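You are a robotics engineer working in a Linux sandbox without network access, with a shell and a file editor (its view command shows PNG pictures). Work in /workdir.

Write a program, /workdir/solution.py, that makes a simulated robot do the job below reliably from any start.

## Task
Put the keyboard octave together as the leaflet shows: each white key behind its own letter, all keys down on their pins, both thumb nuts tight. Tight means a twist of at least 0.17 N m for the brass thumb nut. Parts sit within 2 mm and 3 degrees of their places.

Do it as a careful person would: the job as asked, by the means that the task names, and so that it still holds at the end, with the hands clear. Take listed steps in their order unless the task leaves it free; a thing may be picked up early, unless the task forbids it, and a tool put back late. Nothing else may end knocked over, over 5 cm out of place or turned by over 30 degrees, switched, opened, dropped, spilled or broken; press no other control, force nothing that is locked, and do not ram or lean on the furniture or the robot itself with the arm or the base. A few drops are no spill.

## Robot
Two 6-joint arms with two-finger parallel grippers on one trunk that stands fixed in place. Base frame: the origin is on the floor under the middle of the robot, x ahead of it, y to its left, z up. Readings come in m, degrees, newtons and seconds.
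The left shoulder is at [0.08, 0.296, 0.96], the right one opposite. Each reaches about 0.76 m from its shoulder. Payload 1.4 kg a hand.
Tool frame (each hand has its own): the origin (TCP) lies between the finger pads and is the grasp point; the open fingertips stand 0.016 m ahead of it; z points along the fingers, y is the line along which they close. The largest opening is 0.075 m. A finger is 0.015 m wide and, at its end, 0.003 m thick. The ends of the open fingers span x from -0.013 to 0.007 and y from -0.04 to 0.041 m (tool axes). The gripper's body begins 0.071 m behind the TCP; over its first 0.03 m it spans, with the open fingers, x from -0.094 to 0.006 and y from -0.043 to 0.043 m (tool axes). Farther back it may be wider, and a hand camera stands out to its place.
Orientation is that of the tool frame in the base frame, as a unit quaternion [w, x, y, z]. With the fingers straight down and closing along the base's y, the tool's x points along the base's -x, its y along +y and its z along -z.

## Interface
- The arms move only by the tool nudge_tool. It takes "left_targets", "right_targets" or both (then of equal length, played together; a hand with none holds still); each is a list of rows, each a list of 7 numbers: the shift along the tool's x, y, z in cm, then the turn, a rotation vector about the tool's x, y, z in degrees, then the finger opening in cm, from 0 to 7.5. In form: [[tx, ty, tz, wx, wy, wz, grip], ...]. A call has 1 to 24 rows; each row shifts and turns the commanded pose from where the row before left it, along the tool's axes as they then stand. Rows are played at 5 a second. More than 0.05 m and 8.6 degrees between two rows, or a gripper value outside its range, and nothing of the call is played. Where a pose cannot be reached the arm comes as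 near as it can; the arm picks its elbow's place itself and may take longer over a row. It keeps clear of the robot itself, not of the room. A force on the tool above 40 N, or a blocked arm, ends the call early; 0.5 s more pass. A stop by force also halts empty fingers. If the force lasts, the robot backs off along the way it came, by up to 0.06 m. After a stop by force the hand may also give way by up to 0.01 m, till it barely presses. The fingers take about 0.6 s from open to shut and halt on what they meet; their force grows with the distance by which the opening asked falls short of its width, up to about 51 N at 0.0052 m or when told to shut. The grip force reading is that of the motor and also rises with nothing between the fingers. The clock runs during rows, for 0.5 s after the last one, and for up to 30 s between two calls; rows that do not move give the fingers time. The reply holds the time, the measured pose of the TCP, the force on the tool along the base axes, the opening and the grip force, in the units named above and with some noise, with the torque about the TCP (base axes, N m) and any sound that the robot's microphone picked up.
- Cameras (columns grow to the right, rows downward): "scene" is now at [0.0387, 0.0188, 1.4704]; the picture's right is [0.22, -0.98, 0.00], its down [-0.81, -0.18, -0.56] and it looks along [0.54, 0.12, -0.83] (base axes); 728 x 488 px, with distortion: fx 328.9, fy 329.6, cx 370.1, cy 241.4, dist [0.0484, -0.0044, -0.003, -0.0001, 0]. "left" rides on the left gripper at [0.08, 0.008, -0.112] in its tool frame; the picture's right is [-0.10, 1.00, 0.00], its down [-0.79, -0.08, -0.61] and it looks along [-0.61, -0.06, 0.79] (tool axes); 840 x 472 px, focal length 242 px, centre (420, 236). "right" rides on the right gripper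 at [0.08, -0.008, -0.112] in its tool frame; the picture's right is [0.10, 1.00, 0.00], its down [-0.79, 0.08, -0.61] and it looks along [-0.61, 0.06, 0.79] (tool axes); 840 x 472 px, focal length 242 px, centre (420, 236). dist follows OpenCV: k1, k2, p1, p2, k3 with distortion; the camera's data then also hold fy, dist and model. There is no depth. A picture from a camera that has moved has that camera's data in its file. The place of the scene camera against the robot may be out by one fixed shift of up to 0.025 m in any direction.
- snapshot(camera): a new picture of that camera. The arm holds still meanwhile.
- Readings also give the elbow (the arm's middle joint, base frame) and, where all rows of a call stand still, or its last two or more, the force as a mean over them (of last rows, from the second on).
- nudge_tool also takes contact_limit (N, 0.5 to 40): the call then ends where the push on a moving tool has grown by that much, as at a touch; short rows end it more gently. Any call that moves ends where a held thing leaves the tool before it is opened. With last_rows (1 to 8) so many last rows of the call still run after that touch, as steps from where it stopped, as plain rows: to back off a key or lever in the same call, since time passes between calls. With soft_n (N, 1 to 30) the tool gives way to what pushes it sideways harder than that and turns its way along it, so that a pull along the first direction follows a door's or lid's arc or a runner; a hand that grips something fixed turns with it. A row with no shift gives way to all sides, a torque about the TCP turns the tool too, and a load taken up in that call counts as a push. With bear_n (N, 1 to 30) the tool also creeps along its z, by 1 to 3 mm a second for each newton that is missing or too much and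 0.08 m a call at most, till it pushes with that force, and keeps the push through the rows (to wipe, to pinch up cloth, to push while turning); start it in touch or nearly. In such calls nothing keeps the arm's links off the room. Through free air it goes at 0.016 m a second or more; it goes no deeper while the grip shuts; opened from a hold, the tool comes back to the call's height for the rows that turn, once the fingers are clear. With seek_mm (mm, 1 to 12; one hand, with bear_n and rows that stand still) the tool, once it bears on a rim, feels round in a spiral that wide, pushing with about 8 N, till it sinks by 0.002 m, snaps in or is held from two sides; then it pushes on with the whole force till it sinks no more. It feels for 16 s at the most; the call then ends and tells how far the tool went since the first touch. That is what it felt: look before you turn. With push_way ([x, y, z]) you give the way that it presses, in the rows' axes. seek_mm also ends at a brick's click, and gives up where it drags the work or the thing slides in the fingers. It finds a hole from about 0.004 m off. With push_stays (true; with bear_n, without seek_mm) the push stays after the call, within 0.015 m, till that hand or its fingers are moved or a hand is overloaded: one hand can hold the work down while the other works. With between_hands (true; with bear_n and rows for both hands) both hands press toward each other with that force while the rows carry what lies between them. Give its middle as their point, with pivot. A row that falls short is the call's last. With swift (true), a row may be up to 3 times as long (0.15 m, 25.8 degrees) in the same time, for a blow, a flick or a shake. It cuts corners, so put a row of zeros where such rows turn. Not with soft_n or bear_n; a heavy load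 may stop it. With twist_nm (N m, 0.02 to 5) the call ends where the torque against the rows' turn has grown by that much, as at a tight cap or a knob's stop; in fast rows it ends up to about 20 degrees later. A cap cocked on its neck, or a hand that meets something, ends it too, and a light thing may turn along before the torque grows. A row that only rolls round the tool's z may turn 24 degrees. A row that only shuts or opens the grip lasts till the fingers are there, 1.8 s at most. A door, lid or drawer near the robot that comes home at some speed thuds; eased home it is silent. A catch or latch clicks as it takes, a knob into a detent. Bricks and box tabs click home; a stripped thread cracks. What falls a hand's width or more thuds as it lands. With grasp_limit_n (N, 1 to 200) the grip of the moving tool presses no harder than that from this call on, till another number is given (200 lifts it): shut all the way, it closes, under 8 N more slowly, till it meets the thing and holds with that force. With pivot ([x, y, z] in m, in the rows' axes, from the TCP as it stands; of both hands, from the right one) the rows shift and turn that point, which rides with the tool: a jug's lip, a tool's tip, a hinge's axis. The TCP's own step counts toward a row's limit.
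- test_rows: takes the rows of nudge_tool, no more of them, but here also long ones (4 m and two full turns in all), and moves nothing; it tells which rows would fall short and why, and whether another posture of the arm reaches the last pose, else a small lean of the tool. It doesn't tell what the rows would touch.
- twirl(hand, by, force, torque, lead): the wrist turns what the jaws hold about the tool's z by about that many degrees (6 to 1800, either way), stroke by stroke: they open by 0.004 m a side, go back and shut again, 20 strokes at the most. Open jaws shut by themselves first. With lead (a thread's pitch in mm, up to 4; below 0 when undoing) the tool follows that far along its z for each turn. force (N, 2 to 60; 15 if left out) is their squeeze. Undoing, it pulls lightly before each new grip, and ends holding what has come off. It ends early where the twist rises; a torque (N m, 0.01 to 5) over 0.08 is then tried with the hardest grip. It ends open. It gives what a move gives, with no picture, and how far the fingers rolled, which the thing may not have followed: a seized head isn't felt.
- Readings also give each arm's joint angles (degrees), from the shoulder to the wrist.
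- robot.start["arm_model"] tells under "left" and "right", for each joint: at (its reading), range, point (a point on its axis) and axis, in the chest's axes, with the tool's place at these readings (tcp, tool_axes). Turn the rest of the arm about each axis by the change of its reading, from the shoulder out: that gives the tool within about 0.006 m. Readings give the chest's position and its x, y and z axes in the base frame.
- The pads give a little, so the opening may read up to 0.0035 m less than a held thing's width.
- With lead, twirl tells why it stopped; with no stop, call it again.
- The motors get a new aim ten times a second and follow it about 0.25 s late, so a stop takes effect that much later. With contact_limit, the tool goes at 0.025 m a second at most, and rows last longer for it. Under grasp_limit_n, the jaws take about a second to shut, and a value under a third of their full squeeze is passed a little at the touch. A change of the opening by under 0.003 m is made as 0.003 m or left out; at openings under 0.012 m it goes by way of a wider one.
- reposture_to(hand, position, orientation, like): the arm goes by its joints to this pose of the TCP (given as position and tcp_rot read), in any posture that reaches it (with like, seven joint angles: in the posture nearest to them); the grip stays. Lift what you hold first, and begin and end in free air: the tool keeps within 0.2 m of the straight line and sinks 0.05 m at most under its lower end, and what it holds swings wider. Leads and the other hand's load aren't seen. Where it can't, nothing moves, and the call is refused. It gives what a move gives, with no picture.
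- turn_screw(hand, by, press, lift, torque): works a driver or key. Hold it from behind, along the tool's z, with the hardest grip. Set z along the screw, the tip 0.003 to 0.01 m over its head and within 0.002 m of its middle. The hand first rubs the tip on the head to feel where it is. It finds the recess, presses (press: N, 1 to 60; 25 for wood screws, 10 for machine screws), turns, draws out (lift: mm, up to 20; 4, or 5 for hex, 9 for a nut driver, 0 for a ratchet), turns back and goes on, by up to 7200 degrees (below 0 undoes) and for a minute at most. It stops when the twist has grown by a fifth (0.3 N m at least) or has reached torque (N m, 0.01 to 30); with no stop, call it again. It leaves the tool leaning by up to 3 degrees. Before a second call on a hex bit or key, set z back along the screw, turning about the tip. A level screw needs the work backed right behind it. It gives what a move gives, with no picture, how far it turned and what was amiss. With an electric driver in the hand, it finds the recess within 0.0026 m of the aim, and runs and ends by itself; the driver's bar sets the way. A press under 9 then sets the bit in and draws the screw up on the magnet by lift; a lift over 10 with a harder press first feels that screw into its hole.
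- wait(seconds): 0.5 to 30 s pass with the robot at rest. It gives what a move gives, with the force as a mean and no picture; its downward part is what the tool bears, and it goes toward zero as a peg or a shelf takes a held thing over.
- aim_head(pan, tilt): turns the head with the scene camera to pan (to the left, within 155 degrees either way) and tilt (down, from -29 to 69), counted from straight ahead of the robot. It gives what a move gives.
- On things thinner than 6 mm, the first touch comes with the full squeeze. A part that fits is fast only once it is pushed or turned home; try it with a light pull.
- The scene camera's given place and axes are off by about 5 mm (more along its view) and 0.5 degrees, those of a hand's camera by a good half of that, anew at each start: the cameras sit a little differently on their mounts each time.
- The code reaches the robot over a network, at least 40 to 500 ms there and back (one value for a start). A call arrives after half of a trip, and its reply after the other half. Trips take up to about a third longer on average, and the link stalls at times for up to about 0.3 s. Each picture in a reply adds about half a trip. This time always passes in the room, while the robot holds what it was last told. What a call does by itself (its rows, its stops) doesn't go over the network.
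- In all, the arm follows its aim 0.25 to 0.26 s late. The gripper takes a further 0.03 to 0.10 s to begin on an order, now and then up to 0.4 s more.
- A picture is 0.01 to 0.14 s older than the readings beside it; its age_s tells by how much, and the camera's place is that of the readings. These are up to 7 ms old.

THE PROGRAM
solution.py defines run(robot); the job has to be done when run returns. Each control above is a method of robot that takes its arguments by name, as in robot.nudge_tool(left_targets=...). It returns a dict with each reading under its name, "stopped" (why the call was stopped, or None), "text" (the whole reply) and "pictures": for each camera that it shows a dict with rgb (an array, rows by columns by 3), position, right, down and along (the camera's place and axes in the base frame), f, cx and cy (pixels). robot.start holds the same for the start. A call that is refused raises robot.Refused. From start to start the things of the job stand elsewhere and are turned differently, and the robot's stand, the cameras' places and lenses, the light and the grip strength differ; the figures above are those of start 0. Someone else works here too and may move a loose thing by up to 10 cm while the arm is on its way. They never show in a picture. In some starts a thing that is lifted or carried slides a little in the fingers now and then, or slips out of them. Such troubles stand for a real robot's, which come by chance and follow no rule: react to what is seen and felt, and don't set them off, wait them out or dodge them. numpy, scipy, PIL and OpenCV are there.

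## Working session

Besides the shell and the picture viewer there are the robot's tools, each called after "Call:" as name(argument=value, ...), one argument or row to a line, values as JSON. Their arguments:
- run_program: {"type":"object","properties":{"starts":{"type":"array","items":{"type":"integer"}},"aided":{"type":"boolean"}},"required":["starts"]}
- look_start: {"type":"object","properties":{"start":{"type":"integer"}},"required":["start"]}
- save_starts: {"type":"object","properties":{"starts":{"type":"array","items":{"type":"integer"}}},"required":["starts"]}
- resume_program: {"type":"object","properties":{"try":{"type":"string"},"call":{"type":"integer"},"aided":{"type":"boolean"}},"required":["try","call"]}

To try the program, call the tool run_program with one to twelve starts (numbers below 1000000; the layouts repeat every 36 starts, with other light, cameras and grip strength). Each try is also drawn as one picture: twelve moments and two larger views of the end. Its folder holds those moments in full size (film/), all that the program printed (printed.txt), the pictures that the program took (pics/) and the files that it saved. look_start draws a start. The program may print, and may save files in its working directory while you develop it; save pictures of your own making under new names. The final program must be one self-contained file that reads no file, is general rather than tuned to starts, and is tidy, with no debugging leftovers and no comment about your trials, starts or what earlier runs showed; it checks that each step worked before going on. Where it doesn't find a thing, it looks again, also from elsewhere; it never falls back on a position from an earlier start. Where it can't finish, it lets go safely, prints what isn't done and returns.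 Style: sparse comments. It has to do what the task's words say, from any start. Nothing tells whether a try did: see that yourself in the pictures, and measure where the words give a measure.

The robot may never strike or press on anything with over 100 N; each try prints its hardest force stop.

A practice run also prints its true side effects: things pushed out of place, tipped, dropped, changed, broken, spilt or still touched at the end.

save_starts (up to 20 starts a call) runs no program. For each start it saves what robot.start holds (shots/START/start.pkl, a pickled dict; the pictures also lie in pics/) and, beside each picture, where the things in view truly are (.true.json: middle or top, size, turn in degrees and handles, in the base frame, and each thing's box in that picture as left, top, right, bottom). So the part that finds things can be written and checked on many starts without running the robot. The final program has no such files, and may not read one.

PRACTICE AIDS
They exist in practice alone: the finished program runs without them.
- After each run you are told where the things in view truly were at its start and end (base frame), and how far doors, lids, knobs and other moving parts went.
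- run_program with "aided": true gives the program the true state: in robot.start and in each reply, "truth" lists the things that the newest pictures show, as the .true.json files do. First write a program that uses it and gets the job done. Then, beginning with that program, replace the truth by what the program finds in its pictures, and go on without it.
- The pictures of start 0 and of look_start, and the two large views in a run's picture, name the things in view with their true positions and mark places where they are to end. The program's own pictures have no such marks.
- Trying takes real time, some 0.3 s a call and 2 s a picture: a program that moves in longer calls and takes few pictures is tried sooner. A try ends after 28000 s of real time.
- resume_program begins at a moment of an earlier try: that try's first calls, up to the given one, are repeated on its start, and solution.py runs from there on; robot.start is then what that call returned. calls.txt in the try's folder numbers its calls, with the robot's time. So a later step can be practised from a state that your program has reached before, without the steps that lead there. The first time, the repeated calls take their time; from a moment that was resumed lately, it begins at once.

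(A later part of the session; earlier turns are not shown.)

```bash
cd /workdir && cat src/h_map.py; cat dev/main.py; cat dev/sub.py; cat /tmp/nu.py
```

```text
# ---------------------------------------------------------------- searching the whole table

WHITE = (0.92, -0.35, -0.23)
TINTS = {"black": (-0.29, -0.28, -0.26), "cheek": (0.01, 0.10, 0.03), "rail": (0.32, -0.08, 0.09),
         "nut": (0.05, -0.09, 0.47), "frame": (-0.18, 0.42, -0.34)}
TINT_NOISE = np.array([0.16, 0.04, 0.05])
HUES = dict(zip(LETTERS, (-7, 25, 72, 150, 204, 254, 286)))
PLAY = np.r_[0.3, 0.25, 0.15, np.radians([0.3, 0.1, 0.2])]
ON_TABLE = np.r_[6, 6, 0.01, 1e-4, 1e-4, np.radians(6)]


def stencil(kind):
    """A filter that adds up a thing's own colour and takes off the same colour round it, with its height."""
    solids, height = SHAPES[kind].corners, np.vstack(SHAPES[kind].corners)[:, 2].max() * 0.7
    if kind == "frame":
        solids, height = solids[1:4], FELT
    elif kind == "leaflet":
        solids, height = [plane(0, 24, -212, 212, 0, 4)], 0
    elif kind in LETTERS:
        solids = [np.minimum(corners, (-8, 99, 99)) for corners in solids]
    middle = middle_of(kind) * (kind != "leaflet")
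    half = int(np.linalg.norm((np.vstack(solids) - middle)[:, :2], axis=1).max() / Relief.CELL) + 8
    inside = np.zeros((2 * half + 1,) * 2, np.uint8)
    for corners in solids:
        cells = (corners - middle)[:, 1::-1] / Relief.CELL + half
        cv2.fillConvexPoly(inside, cv2.convexHull(np.round(cells * 16).astype(np.int32)), 1, shift=4)
    gap = cv2.distanceTransform(1 - inside, cv2.DIST_L2, 3)
    outside = (gap > 1.5) & (gap < 5.5)
    if kind == "leaflet":
        outside[half + 12:] = False
    return (inside / inside.sum() - outside / outside.sum()).astype(np.float32), middle, height


class Chart:
    """A picture laid flat on the table."""
    GRID = np.dstack([np.moveaxis(np.indices(Relief.SIZE), 0, -1) * Relief.CELL + Relief.CORNER, np.full(Relief.SIZE, TABLE)])

    def __init__(self, view, screens=()):
        self.view, self.screens = view, list(screens)
        self.tints = view.tints(plane(300, 700, -400, 400, TABLE, 10), screens).astype(np.float32)
        coarse = self.GRID[::3, ::3]
        shown = view.shows(coarse.reshape(-1, 3), screens).reshape(coarse.shape[:2])
        self.shown = np.repeat(np.repeat(shown, 3, 0), 3, 1)

    def flat(self, height=0.0):
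        uv = self.view.pixels(self.GRID + height * UP).astype(np.float32)
        return cv2.remap(self.tints, uv, None, cv2.INTER_LINEAR) * self.shown[..., None]

    def outlines(self, kind, yaws):
        """For each turn, how well the four edges of a bar's top show round each cell."""
        corners = np.vstack(SHAPES[kind].corners)
        half = np.ptp(corners, axis=0)[:2] / 2 / Relief.CELL
        tints = cv2.GaussianBlur(self.flat(corners[:, 2].max()) / np.float32([0.06, 0.03, 0.04]), (0, 0), 0.8)
        gx, gy = cv2.Sobel(tints, -1, 0, 1) / 8, cv2.Sobel(tints, -1, 1, 0) / 8
        xx, xy, yy, size = (gx * gx).sum(2), (gx * gy).sum(2), (gy * gy).sum(2), int(np.linalg.norm(half)) + 3
        for yaw in yaws:
            sides = []
            for k in (0, 1):
                c, s = turn(z=yaw + 90 * k)[:2, 0].tolist()
                power = c * c * xx + 2 * c * s * xy + s * s * yy
                edge = power / (power + 0.25) * (power / (xx + yy + 1e-6)) ** 2
                for sign in (1, -1):
                    ends = size + sign * half[k] * np.array([s, c]) + np.outer([-0.9, 0.9], [c, -s]) * half[1 - k]
                    line = cv2.polylines(np.zeros((2 * size + 1,) * 2, np.uint8), [np.int32(ends * 16)], False, 255, 1, cv2.LINE_AA, 4)
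                    sides.append(cv2.filter2D(edge, -1, line / np.float32(line.sum())))
            yield np.sqrt(np.maximum(np.minimum(*sides[2:]) * (sides[0] + sides[1]) / 2, 0))

    def hidden(self, thing, height):
        """The cells at which a thing hides what lies at this height."""
        eye = self.view.camera.world[:3, 3]
        rays = [apply(thing.world, corners) - eye for corners in thing.shape.corners]
        return np.any([Relief.patch(eye + ray * (TABLE + height - eye[2]) / ray[:, 2:]) for ray in rays], axis=0)

    def candidates(self, kind, count, odds):
        """The places that suit a thing of this kind best, as (value, pose). Bare wood needs its outline too."""
        kernel, middle, height = stencil(kind)
        tints, own = self.flat(height) / TINT_NOISE, TINTS.get(base(kind), WHITE) / TINT_NOISE
        share = tints @ own / (own @ own)
        aside = np.linalg.norm(tints - share[..., None] * own, axis=2) / (2 + 0.3 * np.linalg.norm(own))
        likeness = (np.clip(share, 0, 1) * np.exp(-0.5 * aside ** 2)).astype(np.float32)
        yaws = {"nut": [0], "nut/2": [0], "nut/1": range(0, 360, 45), "frame": range(-48, 49, 3), "leaflet": range(-24, 25, 2)}.get(
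            kind, range(0, 360 // len(alike(kind)), 5))
        best, turns, half = np.zeros(Relief.SIZE, np.float32), np.zeros(Relief.SIZE), len(kernel) // 2
        outlines = self.outlines(kind, yaws) if base(kind) in ("cheek", "rail") else None
        for yaw in yaws:
            value = cv2.filter2D(likeness, -1, cv2.warpAffine(kernel, cv2.getRotationMatrix2D((half, half), yaw, 1), kernel.shape))
            value = (value if outlines is None else 0.5 * value + 0.8 * next(outlines) ** 2) * odds
            turns[value > best], best = yaw, np.maximum(best, value)
        out = []
        while len(out) < count and best.max() > 0.12:
            cell = np.unravel_index(best.argmax(), best.shape)
            out.append((best[cell], pose(self.GRID[cell]) @ turn(z=turns[cell]) @ shift(*-middle)))
            near = np.vstack(SHAPES[kind].corners) * [1, 0.3, 1]
            best[widen(Relief.patch(apply(out[-1][1], near)), 12)] = 0
        return out

    def detect(self, kinds, count, odds, known, memory=()):
        """Up to count things that have one of these shapes and stand clear of the known ones, the surest first."""
        found, out = [], []
        for thing in known:
            odds = odds * ~footprint(thing, 4)
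        options = [(value, kind, place) for kind in kinds for value, place in self.candidates(kind, count + 3, odds)]
        options += [(0.36, part.kind, part.world) for part in memory]
        for value, kind, place in sorted(options, key=lambda option: -option[0]):
            if base(kinds[0]) == base(kinds[-1]) or not any(overlap(Part(kind, place), other) for other in found):
                for part in [Part(kind, place)] + [Part(kind, place @ reversal(kind))] * (base(kind) == "black"):
                    part.sigma = ON_TABLE
                    find(self.view, part, known, self.screens, [(6, 1), (3, 1), (0, 0), (0, 0), (0, 0), (3, 1.5)], 1)
                    shown = min(1.0, part.seen / (2 if base(kind) == "nut" else 8))
                    part.merit, part.sigma = value * part.score ** 2 * shown * (0.85 if kind in TIPPED else 1.0), None
                    found.append(part)
        for part in sorted(found, key=lambda item: -item.merit):
            if len(out) < count and part.merit > 0.08 and not any(overlap(part, other) for other in out + known):
                out.append(part)
        return out

    def front_edge(self, frame):
        """Where the table ends before the frame, along the frame's x."""
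        xs = np.arange(-110.0, -420.0, -1.0)
        points = apply(frame.world, [[(x, y, 0) for y in range(-330, 331, 6)] for x in xs])
        colours = np.log(np.maximum(self.view.colours(self.view.pixels(points)), 0) + 6)
        steps = np.percentile(np.linalg.norm(colours[6:] - colours[:-6], axis=2), 35, axis=1)
        first = np.argmax(steps > 0.16)
        return xs[3 + first + steps[first:first + 5].argmax()]

    def clutter(self, explained):
        """Where something else than the bare table shows."""
        tints = cv2.GaussianBlur(self.flat(), (0, 0), 1.5)
        odd = (np.linalg.norm(tints[..., 1:], axis=2) > 0.25) | (tints[..., 0] > 0.45)
        return widen(cv2.morphologyEx((odd & ~explained).astype(np.uint8), cv2.MORPH_OPEN, np.ones((4, 4))), 12)


def footprint(thing, margin=0):
    return widen(Relief.patch(apply(thing.world, np.vstack(thing.shape.corners))), margin)


def overlap(a, b):
    """Whether much of a lies on b's ground."""
    if b.kind == "leaflet" or np.linalg.norm(a.middle - b.middle) > 260:
        return False
    return Relief.sample(footprint(b), a.world[None], body_points(a.kind) * [1, 0.5, 1])[0].mean() > 0.4


def hue_misses(view, key, letters):
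    """By how many degrees the hue of a white key's dot differs from the hue of each letter."""
    y = head_y(LETTERS.index(key.kind))
    spots = (plane(-4.5, 4.5, -4.5, 4.5, 16, 1.5) + (DOT_X, y, 0), plane(-92, -84, -5, 5, 16, 2) + (0, y, 0))
    dot, white = (view.colours(view.pixels(apply(key.world, s))).mean(0) + 1 for s in spots)
    red, green, blue = dot / white
    return np.abs(wrap(np.degrees(np.arctan2(green - blue, red - green)) - np.array([HUES[k] for k in letters])))


def veneer(view, key):
    """How much whiter a key that lies on its side is along the edge where its top should be."""
    i, side = LETTERS.index(base(key.kind)), 2 - quarters(key.kind)
    line = [(x, head_y(i) + side * 11.27 if x < -78 else side * TAILS[i] / 2, 0) for x in range(-120, -12, 4)]
    top, bottom = (view.pixels(apply(key.world @ RESTS[key.kind] @ shift(z=z), line)) for z in (15.4, 0.6))
    colours = np.log(np.maximum(view.colours(top), 1) / np.maximum(view.colours(bottom), 1))
    return np.sum((colours[:, 2] - colours[:, 0])[view.inside(top)]) / len(line)


def other_ways(part):
    """The other ways in which a part may lie, where it was taken for this one."""
    centre = shift(*part.middle) @ turn(z=heading(part.world))
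    return [Part(kind, centre @ turn(z=yaw) @ shift(*-middle_of(kind))) for kind in faces(base(part.kind))
            for yaw in range(0, 360 // len(alike(kind)) - 19, 45 if kind == "nut/1" else 180) if yaw or kind != part.kind]


def recognise(view, part, reach, screens):
    """The part as a near view shows it, and whether it lies on the face and the way round that was thought."""
    found = []
    for size in (reach, 1.9 * reach):
        guesses = [Part(part.kind, part.local)]
        for seen in guesses:
            turning = (0.6 * size + 12 * (seen.kind == "nut/1")) * (len(alike(seen.kind)) < 3)
            seen.sigma = np.r_[8, 8, 0.3 * reach + 1, np.radians([0.4, 0.4, 8])]
            find(view, seen, [], screens, [(size, 1.25 * size / reach)] * 2 + [(0, 0)] * 3 + [(turning, max(turning / 7.5, 1.2))])
            first, value = seen is guesses[0], seen.score - 0.05 * (size > reach)
            if seen.kind in TIPPED:
                value += 0.05 * first - 0.12 - 0.01 * abs(seen.local[2, 3] - TABLE)
                if base(seen.kind) in LETTERS and quarters(seen.kind) != 2:
                    value += 0.5 * min(veneer(view, seen), 0)
            found.append((value, first, seen))
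            if first and reach > 5 and (seen.score < 0.85 or seen.kind in TIPPED or seen.kind == "black"):
                guesses += other_ways(part)
        _, first, seen = max(found, key=lambda item: item[0])
        if seen.score > 0.8:
            break
    return seen, first and abs(wrap(heading(inv(part.local) @ seen.local))) < 30 + 180 * (len(alike(seen.kind)) > 2)


def name_keys(view, keys, letters):
    """Gives the white keys those of these letters that suit their dots best."""
    misses = np.array([hue_misses(view, key, letters) for key in keys]).reshape(-1, len(letters))
    gains = (70 ** 2 - np.minimum(misses, 70) ** 2).T * [key.merit for key in keys]
    pairs = zip(*linear_sum_assignment(gains.T, maximize=True))
    return [Part(letters[j], keys[i].local) for i, j in pairs if misses[i, j] < 60]


class Bench:
    """What is known of the things on the table."""

    def __init__(self):
        self.frame = self.leaflet = self.table = self.ground = self.clutter = None
        self.todo, self.loose, self.doubts, self.head_fix = seats(), [], [], EYE
        self.fitted, self.memory, self.fallen = [], [], set()

    def things(self, without=None):
        return [thing for thing in self.loose + [self.frame, self.leaflet] if thing not in (without, None)]

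    def relief(self, without=None, extra=()):
        return Relief(self.things(without) + list(extra), self.clutter)

    def missing(self):
        kinds = [kind for _, kind, _ in self.todo]
        for part in self.loose:
            kinds.remove(base(part.kind))
        return kinds

    def count(self, number):
        """Counts so many parts of the leaflet as fitted."""
        self.todo, self.fitted = seats()[number:], [(kind, seat) for _, kind, seat in seats()[:number]]
        self.frame.shape = frame_shape()
        for kind, seat in self.fitted:
            self.frame.shape.join(SHAPES[kind], seat)

    def bodies(self):
        """The bare frame and the fitted parts, each free within its play."""
        return [Node(self.frame.world, SHAPES["frame"])] + [
            Node(self.frame.world @ seat, SHAPES[kind], sigma=PLAY) for kind, seat in self.fitted]

    def find_frame(self, chart):
        if not self.fitted:
            found = chart.detect(["frame"], 1, 1.0, [])
            if found:
                self.frame, self.frame.shape = found[0], frame_shape()
            return bool(found)
        last, self.frame.sigma = self.frame.local, ON_TABLE
        for reach, step, angle in ((4, 2, 0), (108, 4, 30)):
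            self.frame.local = last
            find(chart.view, self.frame, [], chart.screens, [(reach, step)] * 2 + [(0, 0)] * 3 + [(angle, 3)])
            if self.frame.score > 0.6:
                break
        else:
            self.frame.local = last
        self.frame.sigma = None
        return self.frame.score > 0.6

    def level(self, view, things):
        """Finds the height and the lean of the scene camera from things of known size."""
        given = inv(self.head_fix) @ view.camera.world
        head = Node(pose(given[:3, 3]), sigma=np.r_[0.01, 0.01, 20, np.radians([0.5, 0.5, 0.001])])
        head.local = self.head_fix @ head.prior
        view.camera = Node(inv(head.prior) @ given, parent=head)
        for thing in things:
            thing.prior, thing.sigma = thing.local, ON_TABLE * [5, 5, 1, 1, 1, 1]
        fit([(view, things, [])], (3, 2, 2, 1.5))
        for thing in things:
            thing.sigma = None
        self.head_fix, view.camera = head.local @ inv(head.prior), Node(view.camera.world)

    def find_table(self, chart):
        """The table as far as its front edge and the leaflet show it."""
        local = apply(inv(self.frame.world), Chart.GRID)
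        self.table = local[..., 0] > chart.front_edge(self.frame)
        for value, place in chart.candidates("leaflet", 1, (local[..., 0] > 90) & (np.abs(local[..., 1]) < 400)):
            if value > 0.3:
                self.leaflet = Part("leaflet", place)
                self.table &= chart.view.clear(Chart.GRID.reshape(-1, 3), [self.leaflet]).reshape(Relief.SIZE)

    def find_parts(self, chart):
        """Adds what the chart shows of the missing parts."""
        away = np.linalg.norm(Chart.GRID - self.frame.world[:3, 3], axis=2)
        odds = np.exp(-(away / 700) ** 4) * self.table * ~footprint(self.frame) * ~widen(chart.hidden(self.frame, 10), 4)
        for place in self.doubts:
            odds *= np.where(np.linalg.norm(Chart.GRID - place, axis=2) < 20, 0.5, 1)
        if self.clutter is not None:
            odds *= np.where(self.clutter > 0, 0.6, 1)
        missing = self.missing()
        memory = [part for part in self.memory if all(np.linalg.norm(part.middle - place) > 20 for place in self.doubts)]
        letters = [kind for kind in missing if kind in LETTERS]
        if letters:
            keys = chart.detect("CDE", len(letters), odds, self.things(), [part for part in memory if part.kind in letters])
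            self.loose += [key for key in name_keys(chart.view, keys, letters) if key.kind not in self.fallen]
        for name in ("black", "rail", "cheek", "nut", *sorted(self.fallen.intersection(LETTERS))):
            kinds, count = faces(name) if name in self.fallen else [name], self.missing().count(name)
            if count:
                self.loose += chart.detect(kinds, count, odds, self.things(), [part for part in memory if part.kind in kinds])

    def find_ground(self, chart):
        """Where other things stand, and where a part may be set down."""
        corners = np.vstack([apply(t.world, np.vstack(t.shape.corners)) for t in self.things(self.leaflet)])
        explained = widen(Relief.patch(corners), 24)
        ground = Relief.patch(np.vstack([corners, corners - 150 * self.frame.world[:3, 0]]))
        self.ground = ground & ~widen(~self.table, 4)
        self.clutter = (chart.clutter(explained | widen(~self.table, 10)) & ~self.ground) * 60.0
import sys,glob,types,pickle,time,os,traceback
os.environ['OMP_NUM_THREADS']='1'
sys.path.insert(0,'/workdir/dev')
S=types.ModuleType('sol'); sys.modules['sol']=S
for _f in sorted(glob.glob('/workdir/src/*.py')): exec(compile(open(_f).read(),_f,'exec'),S.__dict__)
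import numpy as np, cv2
from lib0 import Log
np.set_printoptions(suppress=True,linewidth=220,precision=2)
_src=open('/workdir/dev/dv.py').read(); exec(_src[_src.index('def tw('):_src.index('def sheet(')],S.__dict__); tw=S.tw
class G: n=0; t=0; depth=0; out=None; last=None; seat=None; t0=time.time(); pics=True; job=None; fr=None
def say(*a):
    if G.out is None: G.out=open('trace.txt','a')
    print('%4d %4.0f'%(G.n,G.t),' '*G.depth,*a,file=G.out,flush=True)
class L2(Log):
    def put(s,name,kw,r):
        Log.put(s,name,kw,r); G.n+=name!='start'; G.t=r.get('t',G.t)
        if r.get('stopped'): say('STOPPED',r['stopped'])
        for line in r.get('text','').splitlines():
            if any(w in line.lower() for w in ('sound','heard','out of reach')): say('TEXT',line[:200])
_fit=S.fit
def fit(scenes,*a):
    G.last=scenes[0]
    if len(scenes[0][1])>1 or getattr(scenes[0][1][0],'shape',None) is S.SHAPES['frame']: G.fr=scenes[0]
    return _fit(scenes,*a)
S.fit=fit
def overlay(tag):
    if G.pics and G.last:
        sc=G.last
        if tag.startswith('sight') and G.fr is not sc and G.fr[0] is sc[0]: sc=(sc[0],list(G.fr[1])+list(sc[1])[:len(sc[1])==1 and hasattr(sc[1][0],'kind')],sc[2][:1])
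        e=S.Edges(*sc); e.search(1.5)
        if len(e.uv)>3: cv2.imwrite('d%04d_%s.jpg'%(G.n,tag),S.draw(e,2,flip=G.last[0].size[0]>800),[1,88])
def wrapm(cls,name,before=None,after=None,pic=False):
    f=getattr(cls,name)
    def g(self,*a,**k):
        if before: say(name,before(self,*a,**k))
        G.depth+=1; n=G.n
        try: r=f(self,*a,**k)
        except Exception as e:
            G.depth-=1; say(name,'RAISED',repr(e))
            if pic: overlay(name+'X')
            raise
        G.depth-=1
        if after:
            x=after(self,r,*a,**k)
            if x is not None: say(name+'=',x)
        if pic: overlay(name)
        return r
    setattr(cls,name,g)
def rel(h): return '' if h.held is None or G.seat is None else '%s'%tw(S.inv(G.seat)@h.pose@h.held.local)
def P(p): return '%s(%d,%d,%d)%.2f'%(p.kind,*p.middle[:2],S.heading(p.world),p.merit)
def setseat(h,seat): G.seat=seat; return h.held.kind
def setfix(h,*a): G.fix=h.fix; return ''
H,J=S.Hand,S.Job
wrapm(J,'survey',None,lambda j,r:'frame %s %.2f '%(tw(j.bench.frame.world)[[0,1,5]],j.bench.frame.score)+' '.join(map(P,j.bench.loose))+' missing %s'%j.bench.missing())
wrapm(J,'carry',lambda j,part,leg,seat:'%s %s cost %.1f tilt %d at %s -> %s'%(P(part),leg[1].name,leg[0],leg[2].tilt,S.apply(leg[2].pose,S.TIP).round(),None if leg[4] is None else tw(leg[4])[[0,1,5]].round()),lambda j,r,*a:'%s real %.0f'%(r,time.time()-G.t0))
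wrapm(H,'calibrate',None,lambda h,r:'%s off %s base %s'%(h.name,h.offsets,tw(h.base)))
wrapm(H,'locate',None,lambda h,r,part,reach:'%.2f/%d fix %s yaw %.1f'%(G.last[1][0].score,G.last[1][0].seen,h.fix[:3,3],S.heading(part.world)),True)
wrapm(H,'pick',None,lambda h,r,*a:r and 'open %.1f score %.2f in hand %s'%(h.opening,h.held.score,tw(h.grasp.pose@h.held.local)),True)
wrapm(H,'thread',setseat)
wrapm(H,'seat',lambda h,*s:'')
wrapm(H,'sight',None,lambda h,r,*a,**k:'%s fr %.2f'%(rel(h),h.bench.frame.score)+('' if h.held is None else ' held %.2f %s'%(h.held.score,tw(h.grasp.pose@h.held.local)[[0,2,4]])),True)
for m in("dip","lower"): wrapm(S.Arm,m,None,lambda h,r,*a,**k:'%s %s'%(r,rel(h)) if h.held is not None else None)
wrapm(H,'inspect',None,lambda h,r,*a:'%s %.2f'%(tw(r),G.last[1][0].score),True)
for m in('press','drag','pull_frame','set_down'): wrapm(H,m,lambda h,*a:h.name)
wrapm(S.Arm,'haul',lambda h,g:'open %.1f'%h.opening,lambda h,r,g:tw(S.inv(g)@h.pose))
def save(job):
    r=job.robot
    for o in [job]+job.hands: o.robot=None
    keep=[h.reply for h in job.hands]
    for h in job.hands: h.reply={k:v for k,v in h.reply.items() if k!='pictures'}
    pickle.dump((job,G.n),open('ck%04d.pkl'%G.n,'wb'))
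    for o in [job]+job.hands: o.robot=r
    say('checkpoint',G.n,len(job.bench.todo))
def restore(robot,path):
    job,G.n=pickle.load(open(path,'rb')); r=L2(robot)
    for o in [job]+job.hands: o.robot=r
    return job
_p=J.persist
def persist(self,*a): _p(self,*a); save(self)
J.persist=persist
def guarded(f):
    try: f()
    except Exception as e: say(traceback.format_exc()); print('ENDED',repr(e))
def reshape(job):
    b=job.bench; b.frame.shape=S.frame_shape()
    for k,s in b.fitted: b.frame.shape.join(S.SHAPES[k],s)
    for p in b.loose: p.shape=S.SHAPES[p.kind]
    return job
_c=S.Arm.call
def call(self,*a,**k):
    if G.n>G.limit: raise SystemError('call limit')
    return _c(self,*a,**k)
S.Arm.call=call; G.limit=1e9
def record(name):
    f=getattr(H,name)
    def g(self,*a,**k):
        try: return f(self,*a,**k)
        finally:
            b=self.bench
            pickle.dump(dict(n=G.n,what=name,tool=self.pose,mount=self.mount,open=self.opening,frame=b.frame.world,fitted=list(b.fitted),loose=[(q.kind,q.world) for q in b.loose],
                held=None if self.held is None else (self.held.kind,self.held.local),grasp=self.grasp and self.grasp.pose,width=self.grasp and self.grasp.width,hand=self.name,seat=G.seat,score=(b.frame.score,self.held and self.held.score)),open('views.pkl','ab'))
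    setattr(H,name,g)
for _n in('sight','locate','pick'): record(_n)
def views(run,base=0):
    from lib0 import load
    d=rundir(run); L=load(d); f=open(d+'/views.pkl','rb'); out=[]
    while 1:
        try: o=pickle.load(f)
        except EOFError: return out
        ps=list(L[o['n']-base][2]['pictures'].values()) if o['n']-base<len(L) else []
        if ps and ps[0]['file']: o['p']=ps[0]; out.append(o)
def scene_of(o):
    tool=S.Node(o['tool']); v=S.View(dict(o['p'],rgb=cv2.imread(o['p']['file'])[:,:,::-1].copy()),S.Node(o['mount'],parent=tool))
    fr=S.Part('frame',o['frame']); fr.shape=S.frame_shape()
    for k,s in o['fitted']: fr.shape.join(S.SHAPES[k],s)
    return v,tool,S.Node(S.EYE,S.hand_shape(o['open']),tool,margin=1.5),fr
wrapm(H,'work_down',lambda h,p,*a:'%.1f'%(S.inv(G.seat)@p)[2,3],lambda h,r,*a:r)
wrapm(H,'tighten',lambda h,seat,g,a,b:'%s tilt %d %d..%d'%(h.name,g.tilt,a,b),lambda h,r,*a:'real %.0f'%(time.time()-G.t0))
wrapm(H,'wrench',None,lambda h,r,place,last,idle:'%.2f idle %.2f at %.0f'%(r,idle,S.heading(S.inv(place)@h.pose@S.inv(h.grasp.pose))))
wrapm(H,'stroke',None,lambda h,r,place,a,b,*x,**k:'%s tq %.2f open %.1f'%(tw(S.inv(place@S.turn(z=b))@h.pose@S.inv(h.grasp.pose)),h.twist_at(place),h.opening))
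wrapm(J,'scan',lambda j,k:j.bench.missing(),lambda j,r,k:' '.join(map(P,j.bench.loose)))
wrapm(H,'withdraw',None,None)
def main(robot):
    job=S.Job(L2(robot)); G.job=job
    try: job.prepare(); job.assemble(); print('DONE real %.0f'%(time.time()-G.t0))
    except S.Trouble as e: say(traceback.format_exc()); print('GAVE UP at',job.done,e); job.give_up()
    except Exception as e: say(traceback.format_exc()); print('CRASH at',job.done,repr(e))
def rundir(run):
    a=str(run).split('.'); return glob.glob('/workdir/runs/%03d_start%s'%(int(a[0]),a[1] if a[1:] else '*'))[0]
wrapm(H,'hand_over',lambda h,t,place,g,rest:'%s %s tilt %d %s'%(h.name,tw(place@S.RESTS[h.held.kind]),g.tilt,S.apply(g.pose,S.TIP)),lambda h,r,*a:'ok')
wrapm(H,'touch_down',lambda h,p,push:'%s %s'%(h.held.kind,tw(p)),lambda h,r,p,push:'%s in hand %s %.2f'%(tw(S.inv(p)@r),tw(h.grasp.pose@h.held.local),h.held.score))
wrapm(H,'take_bearings',lambda h,*a:setfix(h),lambda h,r,*a:'%s %.2f/%d'%((h.fix@S.inv(G.fix))[:3,3],G.last[1][0].score,G.last[1][0].seen))
wrapm(H,'try_nut',lambda h,*a:'')
def sub(p,a,b,n=1):
    p='/workdir/src/'+p; s=open(p).read(); assert a in s,(p,a); open(p,'w').write(s.replace(a,b,n))
def rep(p,a,b,new):
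    p='/workdir/src/'+p; s=open(p).read(); i=s.index(a); j=s.index(b,i+1) if b else len(s); open(p,'w').write(s[:i]+new+s[j:])
exec(open('/workdir/dev/rp.py').read())
for run in sys.argv[1:]:
  for o in views(run):
    if o['what']!='locate': continue
    parts=[S.Part(k,w) for k,w in o['loose']]
    tip=S.apply(o['tool'],S.TIP)
    if not parts: continue
    nut=min(parts,key=lambda p:np.linalg.norm((S.apply(p.world,p.shape.points)-tip)[:,:2],axis=1).min())
    if nut.kind not in('nut','nut/2'): continue
    v,tool,hand,fr=scene_of(o); res=[]
    for k in('nut','nut/2'):
        q=S.Part(k,S.shift(*nut.middle)@S.shift(*-S.middle_of(k))); q.sigma=np.r_[8,8,5.5,np.radians([.4,.4,8])]
        S.find(v,q,[],[hand,fr],[(15,1.25)]*2+[(0,0)]*3+[(0,1.2)]); res.append('%s %.2f/%d z%.1f'%(k,q.score,q.seen,q.local[2,3]-S.TABLE))
    print(run,o['n'],nut.kind,'tilt %d'%np.degrees(np.arccos(-o['tool'][2,2])),*res)
```

```bash
cd /workdir && grep -n "RAISED\|STOPPED\|TEXT" runs/038_start60/trace.txt | head; grep -n -B14 "not between" runs/038_start60/trace.txt | head -60; grep -n "RAISED" runs/038_start87/trace.txt | head -20;  grep -n "RAISED" runs/038_start63/trace.txt | head -20
```

```text
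305: 597 1080   pick RAISED Mislaid('the thumb nut is not between the fingers')
306: 597 1080  carry RAISED Mislaid('the thumb nut is not between the fingers')
353: 699 1345    STOPPED stopped in row 14 (left hand): the torque grew by the amount asked; the commanded pose is now the measured one
354: 700 1346   stroke RAISED Stopped('the left arm stopped (stopped in row 14 (left hand): the torque grew by the amount asked; the commanded pose is now the measured one)')
424: 891 1783    STOPPED stopped in row 4 (right hand): the torque grew by the amount asked; the commanded pose is now the measured one
425: 892 1784   stroke RAISED Stopped('the right arm stopped (stopped in row 4 (right hand): the torque grew by the amount asked; the commanded pose is now the measured one)')
291- 575 1041     sight= [-1.15 -0.04 21.18  0.08 -0.15  0.09] fr 0.91 held 0.99 [ 0.12  2.65 -0.87]
292- 575 1041    work_down= True
293- 575 1041    work_down 6.9
294- 577 1044     sight= [-0.59  0.43  9.31  0.03 -0.19  0.05] fr 0.92 held 0.91 [-0.07  3.24 -0.97]
295- 577 1044    work_down= True
296- 579 1049    lower= True [-0.2   0.56  3.62  0.1  -0.21  0.  ]
297- 580 1049    sight= [-0.34  0.63  3.91  0.2  -0.35  0.02] fr 0.92 held 0.95 [-0.25  3.51 -1.06]
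298- 583 1055  carry= None real 1172
299- 585 1057   sight=  fr 0.91
300- 585 1057  inspect= [-0.09  0.08  0.03 -0.11  0.03  0.01] 0.97
301- 585 1057  checkpoint 585 2
302- 585 1057  carry nut(407,-189,0)0.62 left cost 1.6 tilt 28 at [-2.  0.  4.] -> None
303- 587 1063    locate= 1.00/58 fix [-3.11  5.19 -3.99] yaw -59.9
304- 589 1066    locate= 0.99/60 fix [-3.12  6.97 -4.97] yaw -59.9
305: 597 1080   pick RAISED Mislaid('the thumb nut is not between the fingers')
306: 597 1080  carry RAISED Mislaid('the thumb nut is not between the fingers')
141: 293  515    locate RAISED Mislaid('the key B is not where it was')
142: 293  515   pick RAISED Mislaid('the key B is not where it was')
143: 293  515  carry RAISED Mislaid('the key B is not where it was')
265: 521  894   pick RAISED Mislaid('the cheek block sits badly in the fingers')
266: 521  894  carry RAISED Mislaid('the cheek block sits badly in the fingers')
269: 522  898    touch_down RAISED Trouble("the left arm can't reach its goal")
270: 522  898   set_down RAISED Trouble("the left arm can't reach its goal")
271: 522  898  withdraw RAISED Trouble("the left arm can't reach its goal")
274: 523  899    touch_down RAISED Trouble("the left arm can't reach its goal")
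275: 523  899   set_down RAISED Trouble("the left arm can't reach its goal")
276: 523  899  withdraw RAISED Trouble("the left arm can't reach its goal")
279: 524  901    touch_down RAISED Trouble("the left arm can't reach its goal")
280: 524  901   set_down RAISED Trouble("the left arm can't reach its goal")
281: 524  901  withdraw RAISED Trouble("the left arm can't reach its goal")
284: 525  902    touch_down RAISED Trouble("the left arm can't reach its goal")
285: 525  902   set_down RAISED Trouble("the left arm can't reach its goal")
286: 525  902  withdraw RAISED Trouble("the left arm can't reach its goal")
289: 526  904    touch_down RAISED Trouble("the left arm can't reach its goal")
290: 526  904   set_down RAISED Trouble("the left arm can't reach its goal")
291: 526  904  withdraw RAISED Trouble("the left arm can't reach its goal")
103: 275  567   pick RAISED Mislaid('the key G sits badly in the fingers')
104: 275  567  carry RAISED Mislaid('the key G sits badly in the fingers')
107: 276  572    touch_down RAISED Trouble("the left arm can't reach its goal")
108: 276  572   set_down RAISED Trouble("the left arm can't reach its goal")
109: 276  572  withdraw RAISED Trouble("the left arm can't reach its goal")
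112: 277  574    touch_down RAISED Trouble("the left arm can't reach its goal")
113: 277  574   set_down RAISED Trouble("the left arm can't reach its goal")
114: 277  574  withdraw RAISED Trouble("the left arm can't reach its goal")
117: 278  576    touch_down RAISED Trouble("the left arm can't reach its goal")
118: 278  576   set_down RAISED Trouble("the left arm can't reach its goal")
119: 278  576  withdraw RAISED Trouble("the left arm can't reach its goal")
122: 279  578    touch_down RAISED Trouble("the left arm can't reach its goal")
123: 279  578   set_down RAISED Trouble("the left arm can't reach its goal")
124: 279  578  withdraw RAISED Trouble("the left arm can't reach its goal")
127: 280  580    touch_down RAISED Trouble("the left arm can't reach its goal")
128: 280  580   set_down RAISED Trouble("the left arm can't reach its goal")
129: 280  580  withdraw RAISED Trouble("the left arm can't reach its goal")
132: 281  582    touch_down RAISED Trouble("the left arm can't reach its goal")
133: 281  582   set_down RAISED Trouble("the left arm can't reach its goal")
134: 281  582  withdraw RAISED Trouble("the left arm can't reach its goal")
```

```bash
cd /workdir && cat src/d_kin.py; cat /tmp/st.py; cat dev/rp.py
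```

```text
# ---------------------------------------------------------------- arms

JOINTS = [0, 1, 3, 4, 5, 6]
STRETCHED = 18.0


def grip_axes(yaw=0.0, tilt=0.0):
    """Fingers down, leaning forward by tilt, with the camera behind them."""
    return turn(z=yaw) @ turn(y=180.0 - tilt)


def read_pose(position, quaternion):
    return pose(np.array(position) * 1000, Rotation.from_quat(np.roll(quaternion, -1)).as_matrix())


def camera_pose(picture):
    axes = Rotation.from_matrix(np.array([picture["right"], picture["down"], picture["along"]]).T)
    return pose(np.array(picture["position"]) * 1000, axes.as_matrix())


class Chain:
    """The kinematics of one arm. Joint angles are in degrees."""

    def __init__(self, model, chest):
        self.at, self.range = np.array(model["at"])[JOINTS], np.array(model["range"])[JOINTS]
        self.points = apply(chest, np.array(model["point"])[JOINTS] * 1000)
        self.axes = unit(np.array(model["axis"], float)[JOINTS]) @ chest[:3, :3].T
        self.tool = chest @ pose(np.array(model["tcp"]) * 1000,
                                 Rotation.from_matrix(np.array(model["tool_axes"]).T).as_matrix())
        self.points[4] += self.axes[4] * ((self.points[5] - self.points[4]) @ self.axes[4])

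    def links(self, q):
        """The tool's pose, with the point and the axis of each joint."""
        t, points, axes = np.eye(4), np.empty((6, 3)), np.empty((6, 3))
        for i, angle in enumerate(np.radians(q - self.at)):
            points[i], axes[i] = t[:3, :3] @ self.points[i] + t[:3, 3], t[:3, :3] @ self.axes[i]
            r = rot(self.axes[i] * angle)
            t = t @ pose(self.points[i] - r @ self.points[i], r)
        return t @ self.tool, points, axes

    def forward(self, q):
        return self.links(q)[0]

    def rates(self, q, point=None):
        """Shift of a point on the tool and turn of the tool, both per degree of each joint."""
        t, points, axes = self.links(q)
        arms = (t[:3, 3] if point is None else point) - points
        return np.vstack([np.cross(axes, arms).T, axes.T]) * np.pi / 180

    def guess(self, goals):
        """Joint angles for many poses in closed form, with the elbow up. They are nan out of reach."""
        home, base = self.points, self.points[0]
        way = (goals @ np.r_[apply(inv(self.tool), home[4]), 1])[:, :3] - base
        radial, home_radial = unit(way * [1, 1, 0]), unit((home[4] - base) * [1, 1, 0])
        flat = lambda v, r: (v * r).sum(-1) + 1j * v[..., 2]
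        about = lambda i, angles: Rotation.from_rotvec(np.outer(np.nan_to_num(angles), self.axes[i])).as_matrix()
        upper, fore = flat(home[2] - home[1], home_radial), flat(home[3] - home[2], home_radial)
        pitch = np.exp(1j * np.angle(flat(goals[:, :3, 2], radial) / flat(self.tool[:3, 2], home_radial)))
        span = flat(way, radial) - flat(home[1] - base, home_radial) - flat(home[4] - home[3], home_radial) * pitch
        cosine = (abs(span) ** 2 + abs(upper) ** 2 - abs(fore) ** 2) / (2 * abs(span) * abs(upper))
        lifted = span / abs(span) * abs(upper) * np.exp(1j * np.arccos(np.clip(cosine, -1, 1)))
        q = np.zeros((len(goals), 6))
        q[:, 0] = np.arctan2(np.cross(home_radial, radial) @ self.axes[0], radial @ home_radial)
        q[:, 1:4] = -np.diff(np.angle([1 + 0 * span, lifted / upper, (span - lifted) / fore, pitch]), axis=0).T
        left = (about(0, q[:, 0]) @ about(1, q[:, 1:4].sum(1))).transpose(0, 2, 1) @ goals[:, :3, :3]
        for i, column in ((4, 2), (5, 0)):
            have, want = np.cross(self.axes[i], self.tool[:3, column]), np.cross(self.axes[i], left[:, :, column])
            q[:, i] = np.arctan2(np.cross(have, want) @ self.axes[i], want @ have)
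            left = about(i, -q[:, i]) @ left
        q = np.degrees(q) + self.at
        q[:, 3::2] = wrap(q[:, 3::2])
        return np.where(np.abs(cosine[:, None]) < 1, q, np.nan)

    def solve(self, goal, start=None):
        """Joint angles for a pose, or None."""
        q = self.guess(goal[None])[0] if start is None else np.array(start, float)
        for _ in range(0 if np.isnan(q[0]) else 25):
            t = self.forward(q)
            miss = np.r_[goal[:3, 3] - t[:3, 3], cv2.Rodrigues(goal[:3, :3] @ t[:3, :3].T)[0][:, 0] * 200]
            if np.abs(miss).max() < 0.005:
                return q
            jac = self.rates(q) * np.array([1, 1, 1, 200, 200, 200])[:, None]
            step = np.linalg.solve(jac.T @ jac + 1e-3 * np.eye(6), jac.T @ miss)
            q = q + step * min(1.0, 20 / np.abs(step).max())
        return None

    def slack(self, q):
        """Degrees that are left to the nearest end of a joint's range, or to the stretched elbow."""
        return np.nan_to_num(np.minimum(np.minimum(q - self.range[:, 0], self.range[:, 1] - q).min(-1),
                                        (q[..., 2] - STRETCHED) / 1.5), nan=-1.0)
import sys; sys.path.insert(0,'/workdir/dev')
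from lib0 import load
import numpy as np
np.set_printoptions(suppress=True,precision=1,linewidth=200)
def show(run,hand,a,b):
    L=load('/workdir/runs/'+run); print('==',run)
    for i in range(a,b+1):
        name,kw,r=L[i][:3]
        if name=='snapshot': print(i,'snap'); continue
        rows=kw.get(hand+'_targets',[])
        print(i,name[:5],len(rows),np.array(r[hand+'_position'])*1000,np.array(r[hand+'_joint angles']),np.array(r[hand+'_force']),'%.1f'%(r[hand+'_opening']*1000),r.get('stopped') or '')
if __name__=='__main__':
    a=sys.argv[1:]
    for k in range(0,len(a),4): show(a[k],a[k+1],int(a[k+2]),int(a[k+3]))
exec(open('/workdir/dev/off.py').read())
G.out=sys.stdout; os.makedirs('/tmp/rp',exist_ok=True); os.chdir('/tmp/rp')
class Fake:
    class Refused(Exception): pass
    def __init__(s,run):
        s.run=run; s.start=pickle.load(open('/workdir/shots/%s/start.pkl'%run.split('.')[1],'rb'))
        s.names=sorted((os.path.basename(f)[:-4] for f in glob.glob(rundir(run)+'/pics/*.png')),key=lambda n:int(n.split('_')[0]))
        s.next={}
    def pics(s,cam,a=1,b=1e9): return [n for n in s.names if n.endswith(cam) and a<=int(n.split('_')[0])<=b]
    def snapshot(s,camera): return {'pictures':{camera:pic(s.run,s.next[camera])}}
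    def aim_head(s,**k): pass
def at(h,name,opening=None):
    r=h.robot; st=r.start
    nominal=S.inv(S.read_pose(st[h.name+'_position'],st[h.name+'_tcp_rot']))@S.camera_pose(st['pictures'][h.name])
    h.q=h.chain.solve(S.camera_pose(pic(r.run,name))@S.inv(nominal)); r.next[h.name]=name
    if opening is not None: h.opening=opening
def setup(run):
    f='/tmp/rp/%s.pkl'%run
    if os.path.exists(f): return pickle.load(open(f,'rb'))
    r=Fake(run); job=S.Job(r)
    for h in job.hands: h.parked=True
    r.next['scene']=r.pics('scene')[0]; job.survey()
    for h in job.hands:
        it=iter(r.pics(h.name)[:6])
        h.swing=lambda *a,h=h,it=it: at(h,next(it),h.grip); h.park=lambda: None
        h.calibrate(); del h.swing,h.park; h.parked=True
    pickle.dump(job,open(f,'wb')); return job
def resurvey(job,name):
    job.robot.next['scene']=name
    for h in job.hands: h.parked=True
    job.survey()
```

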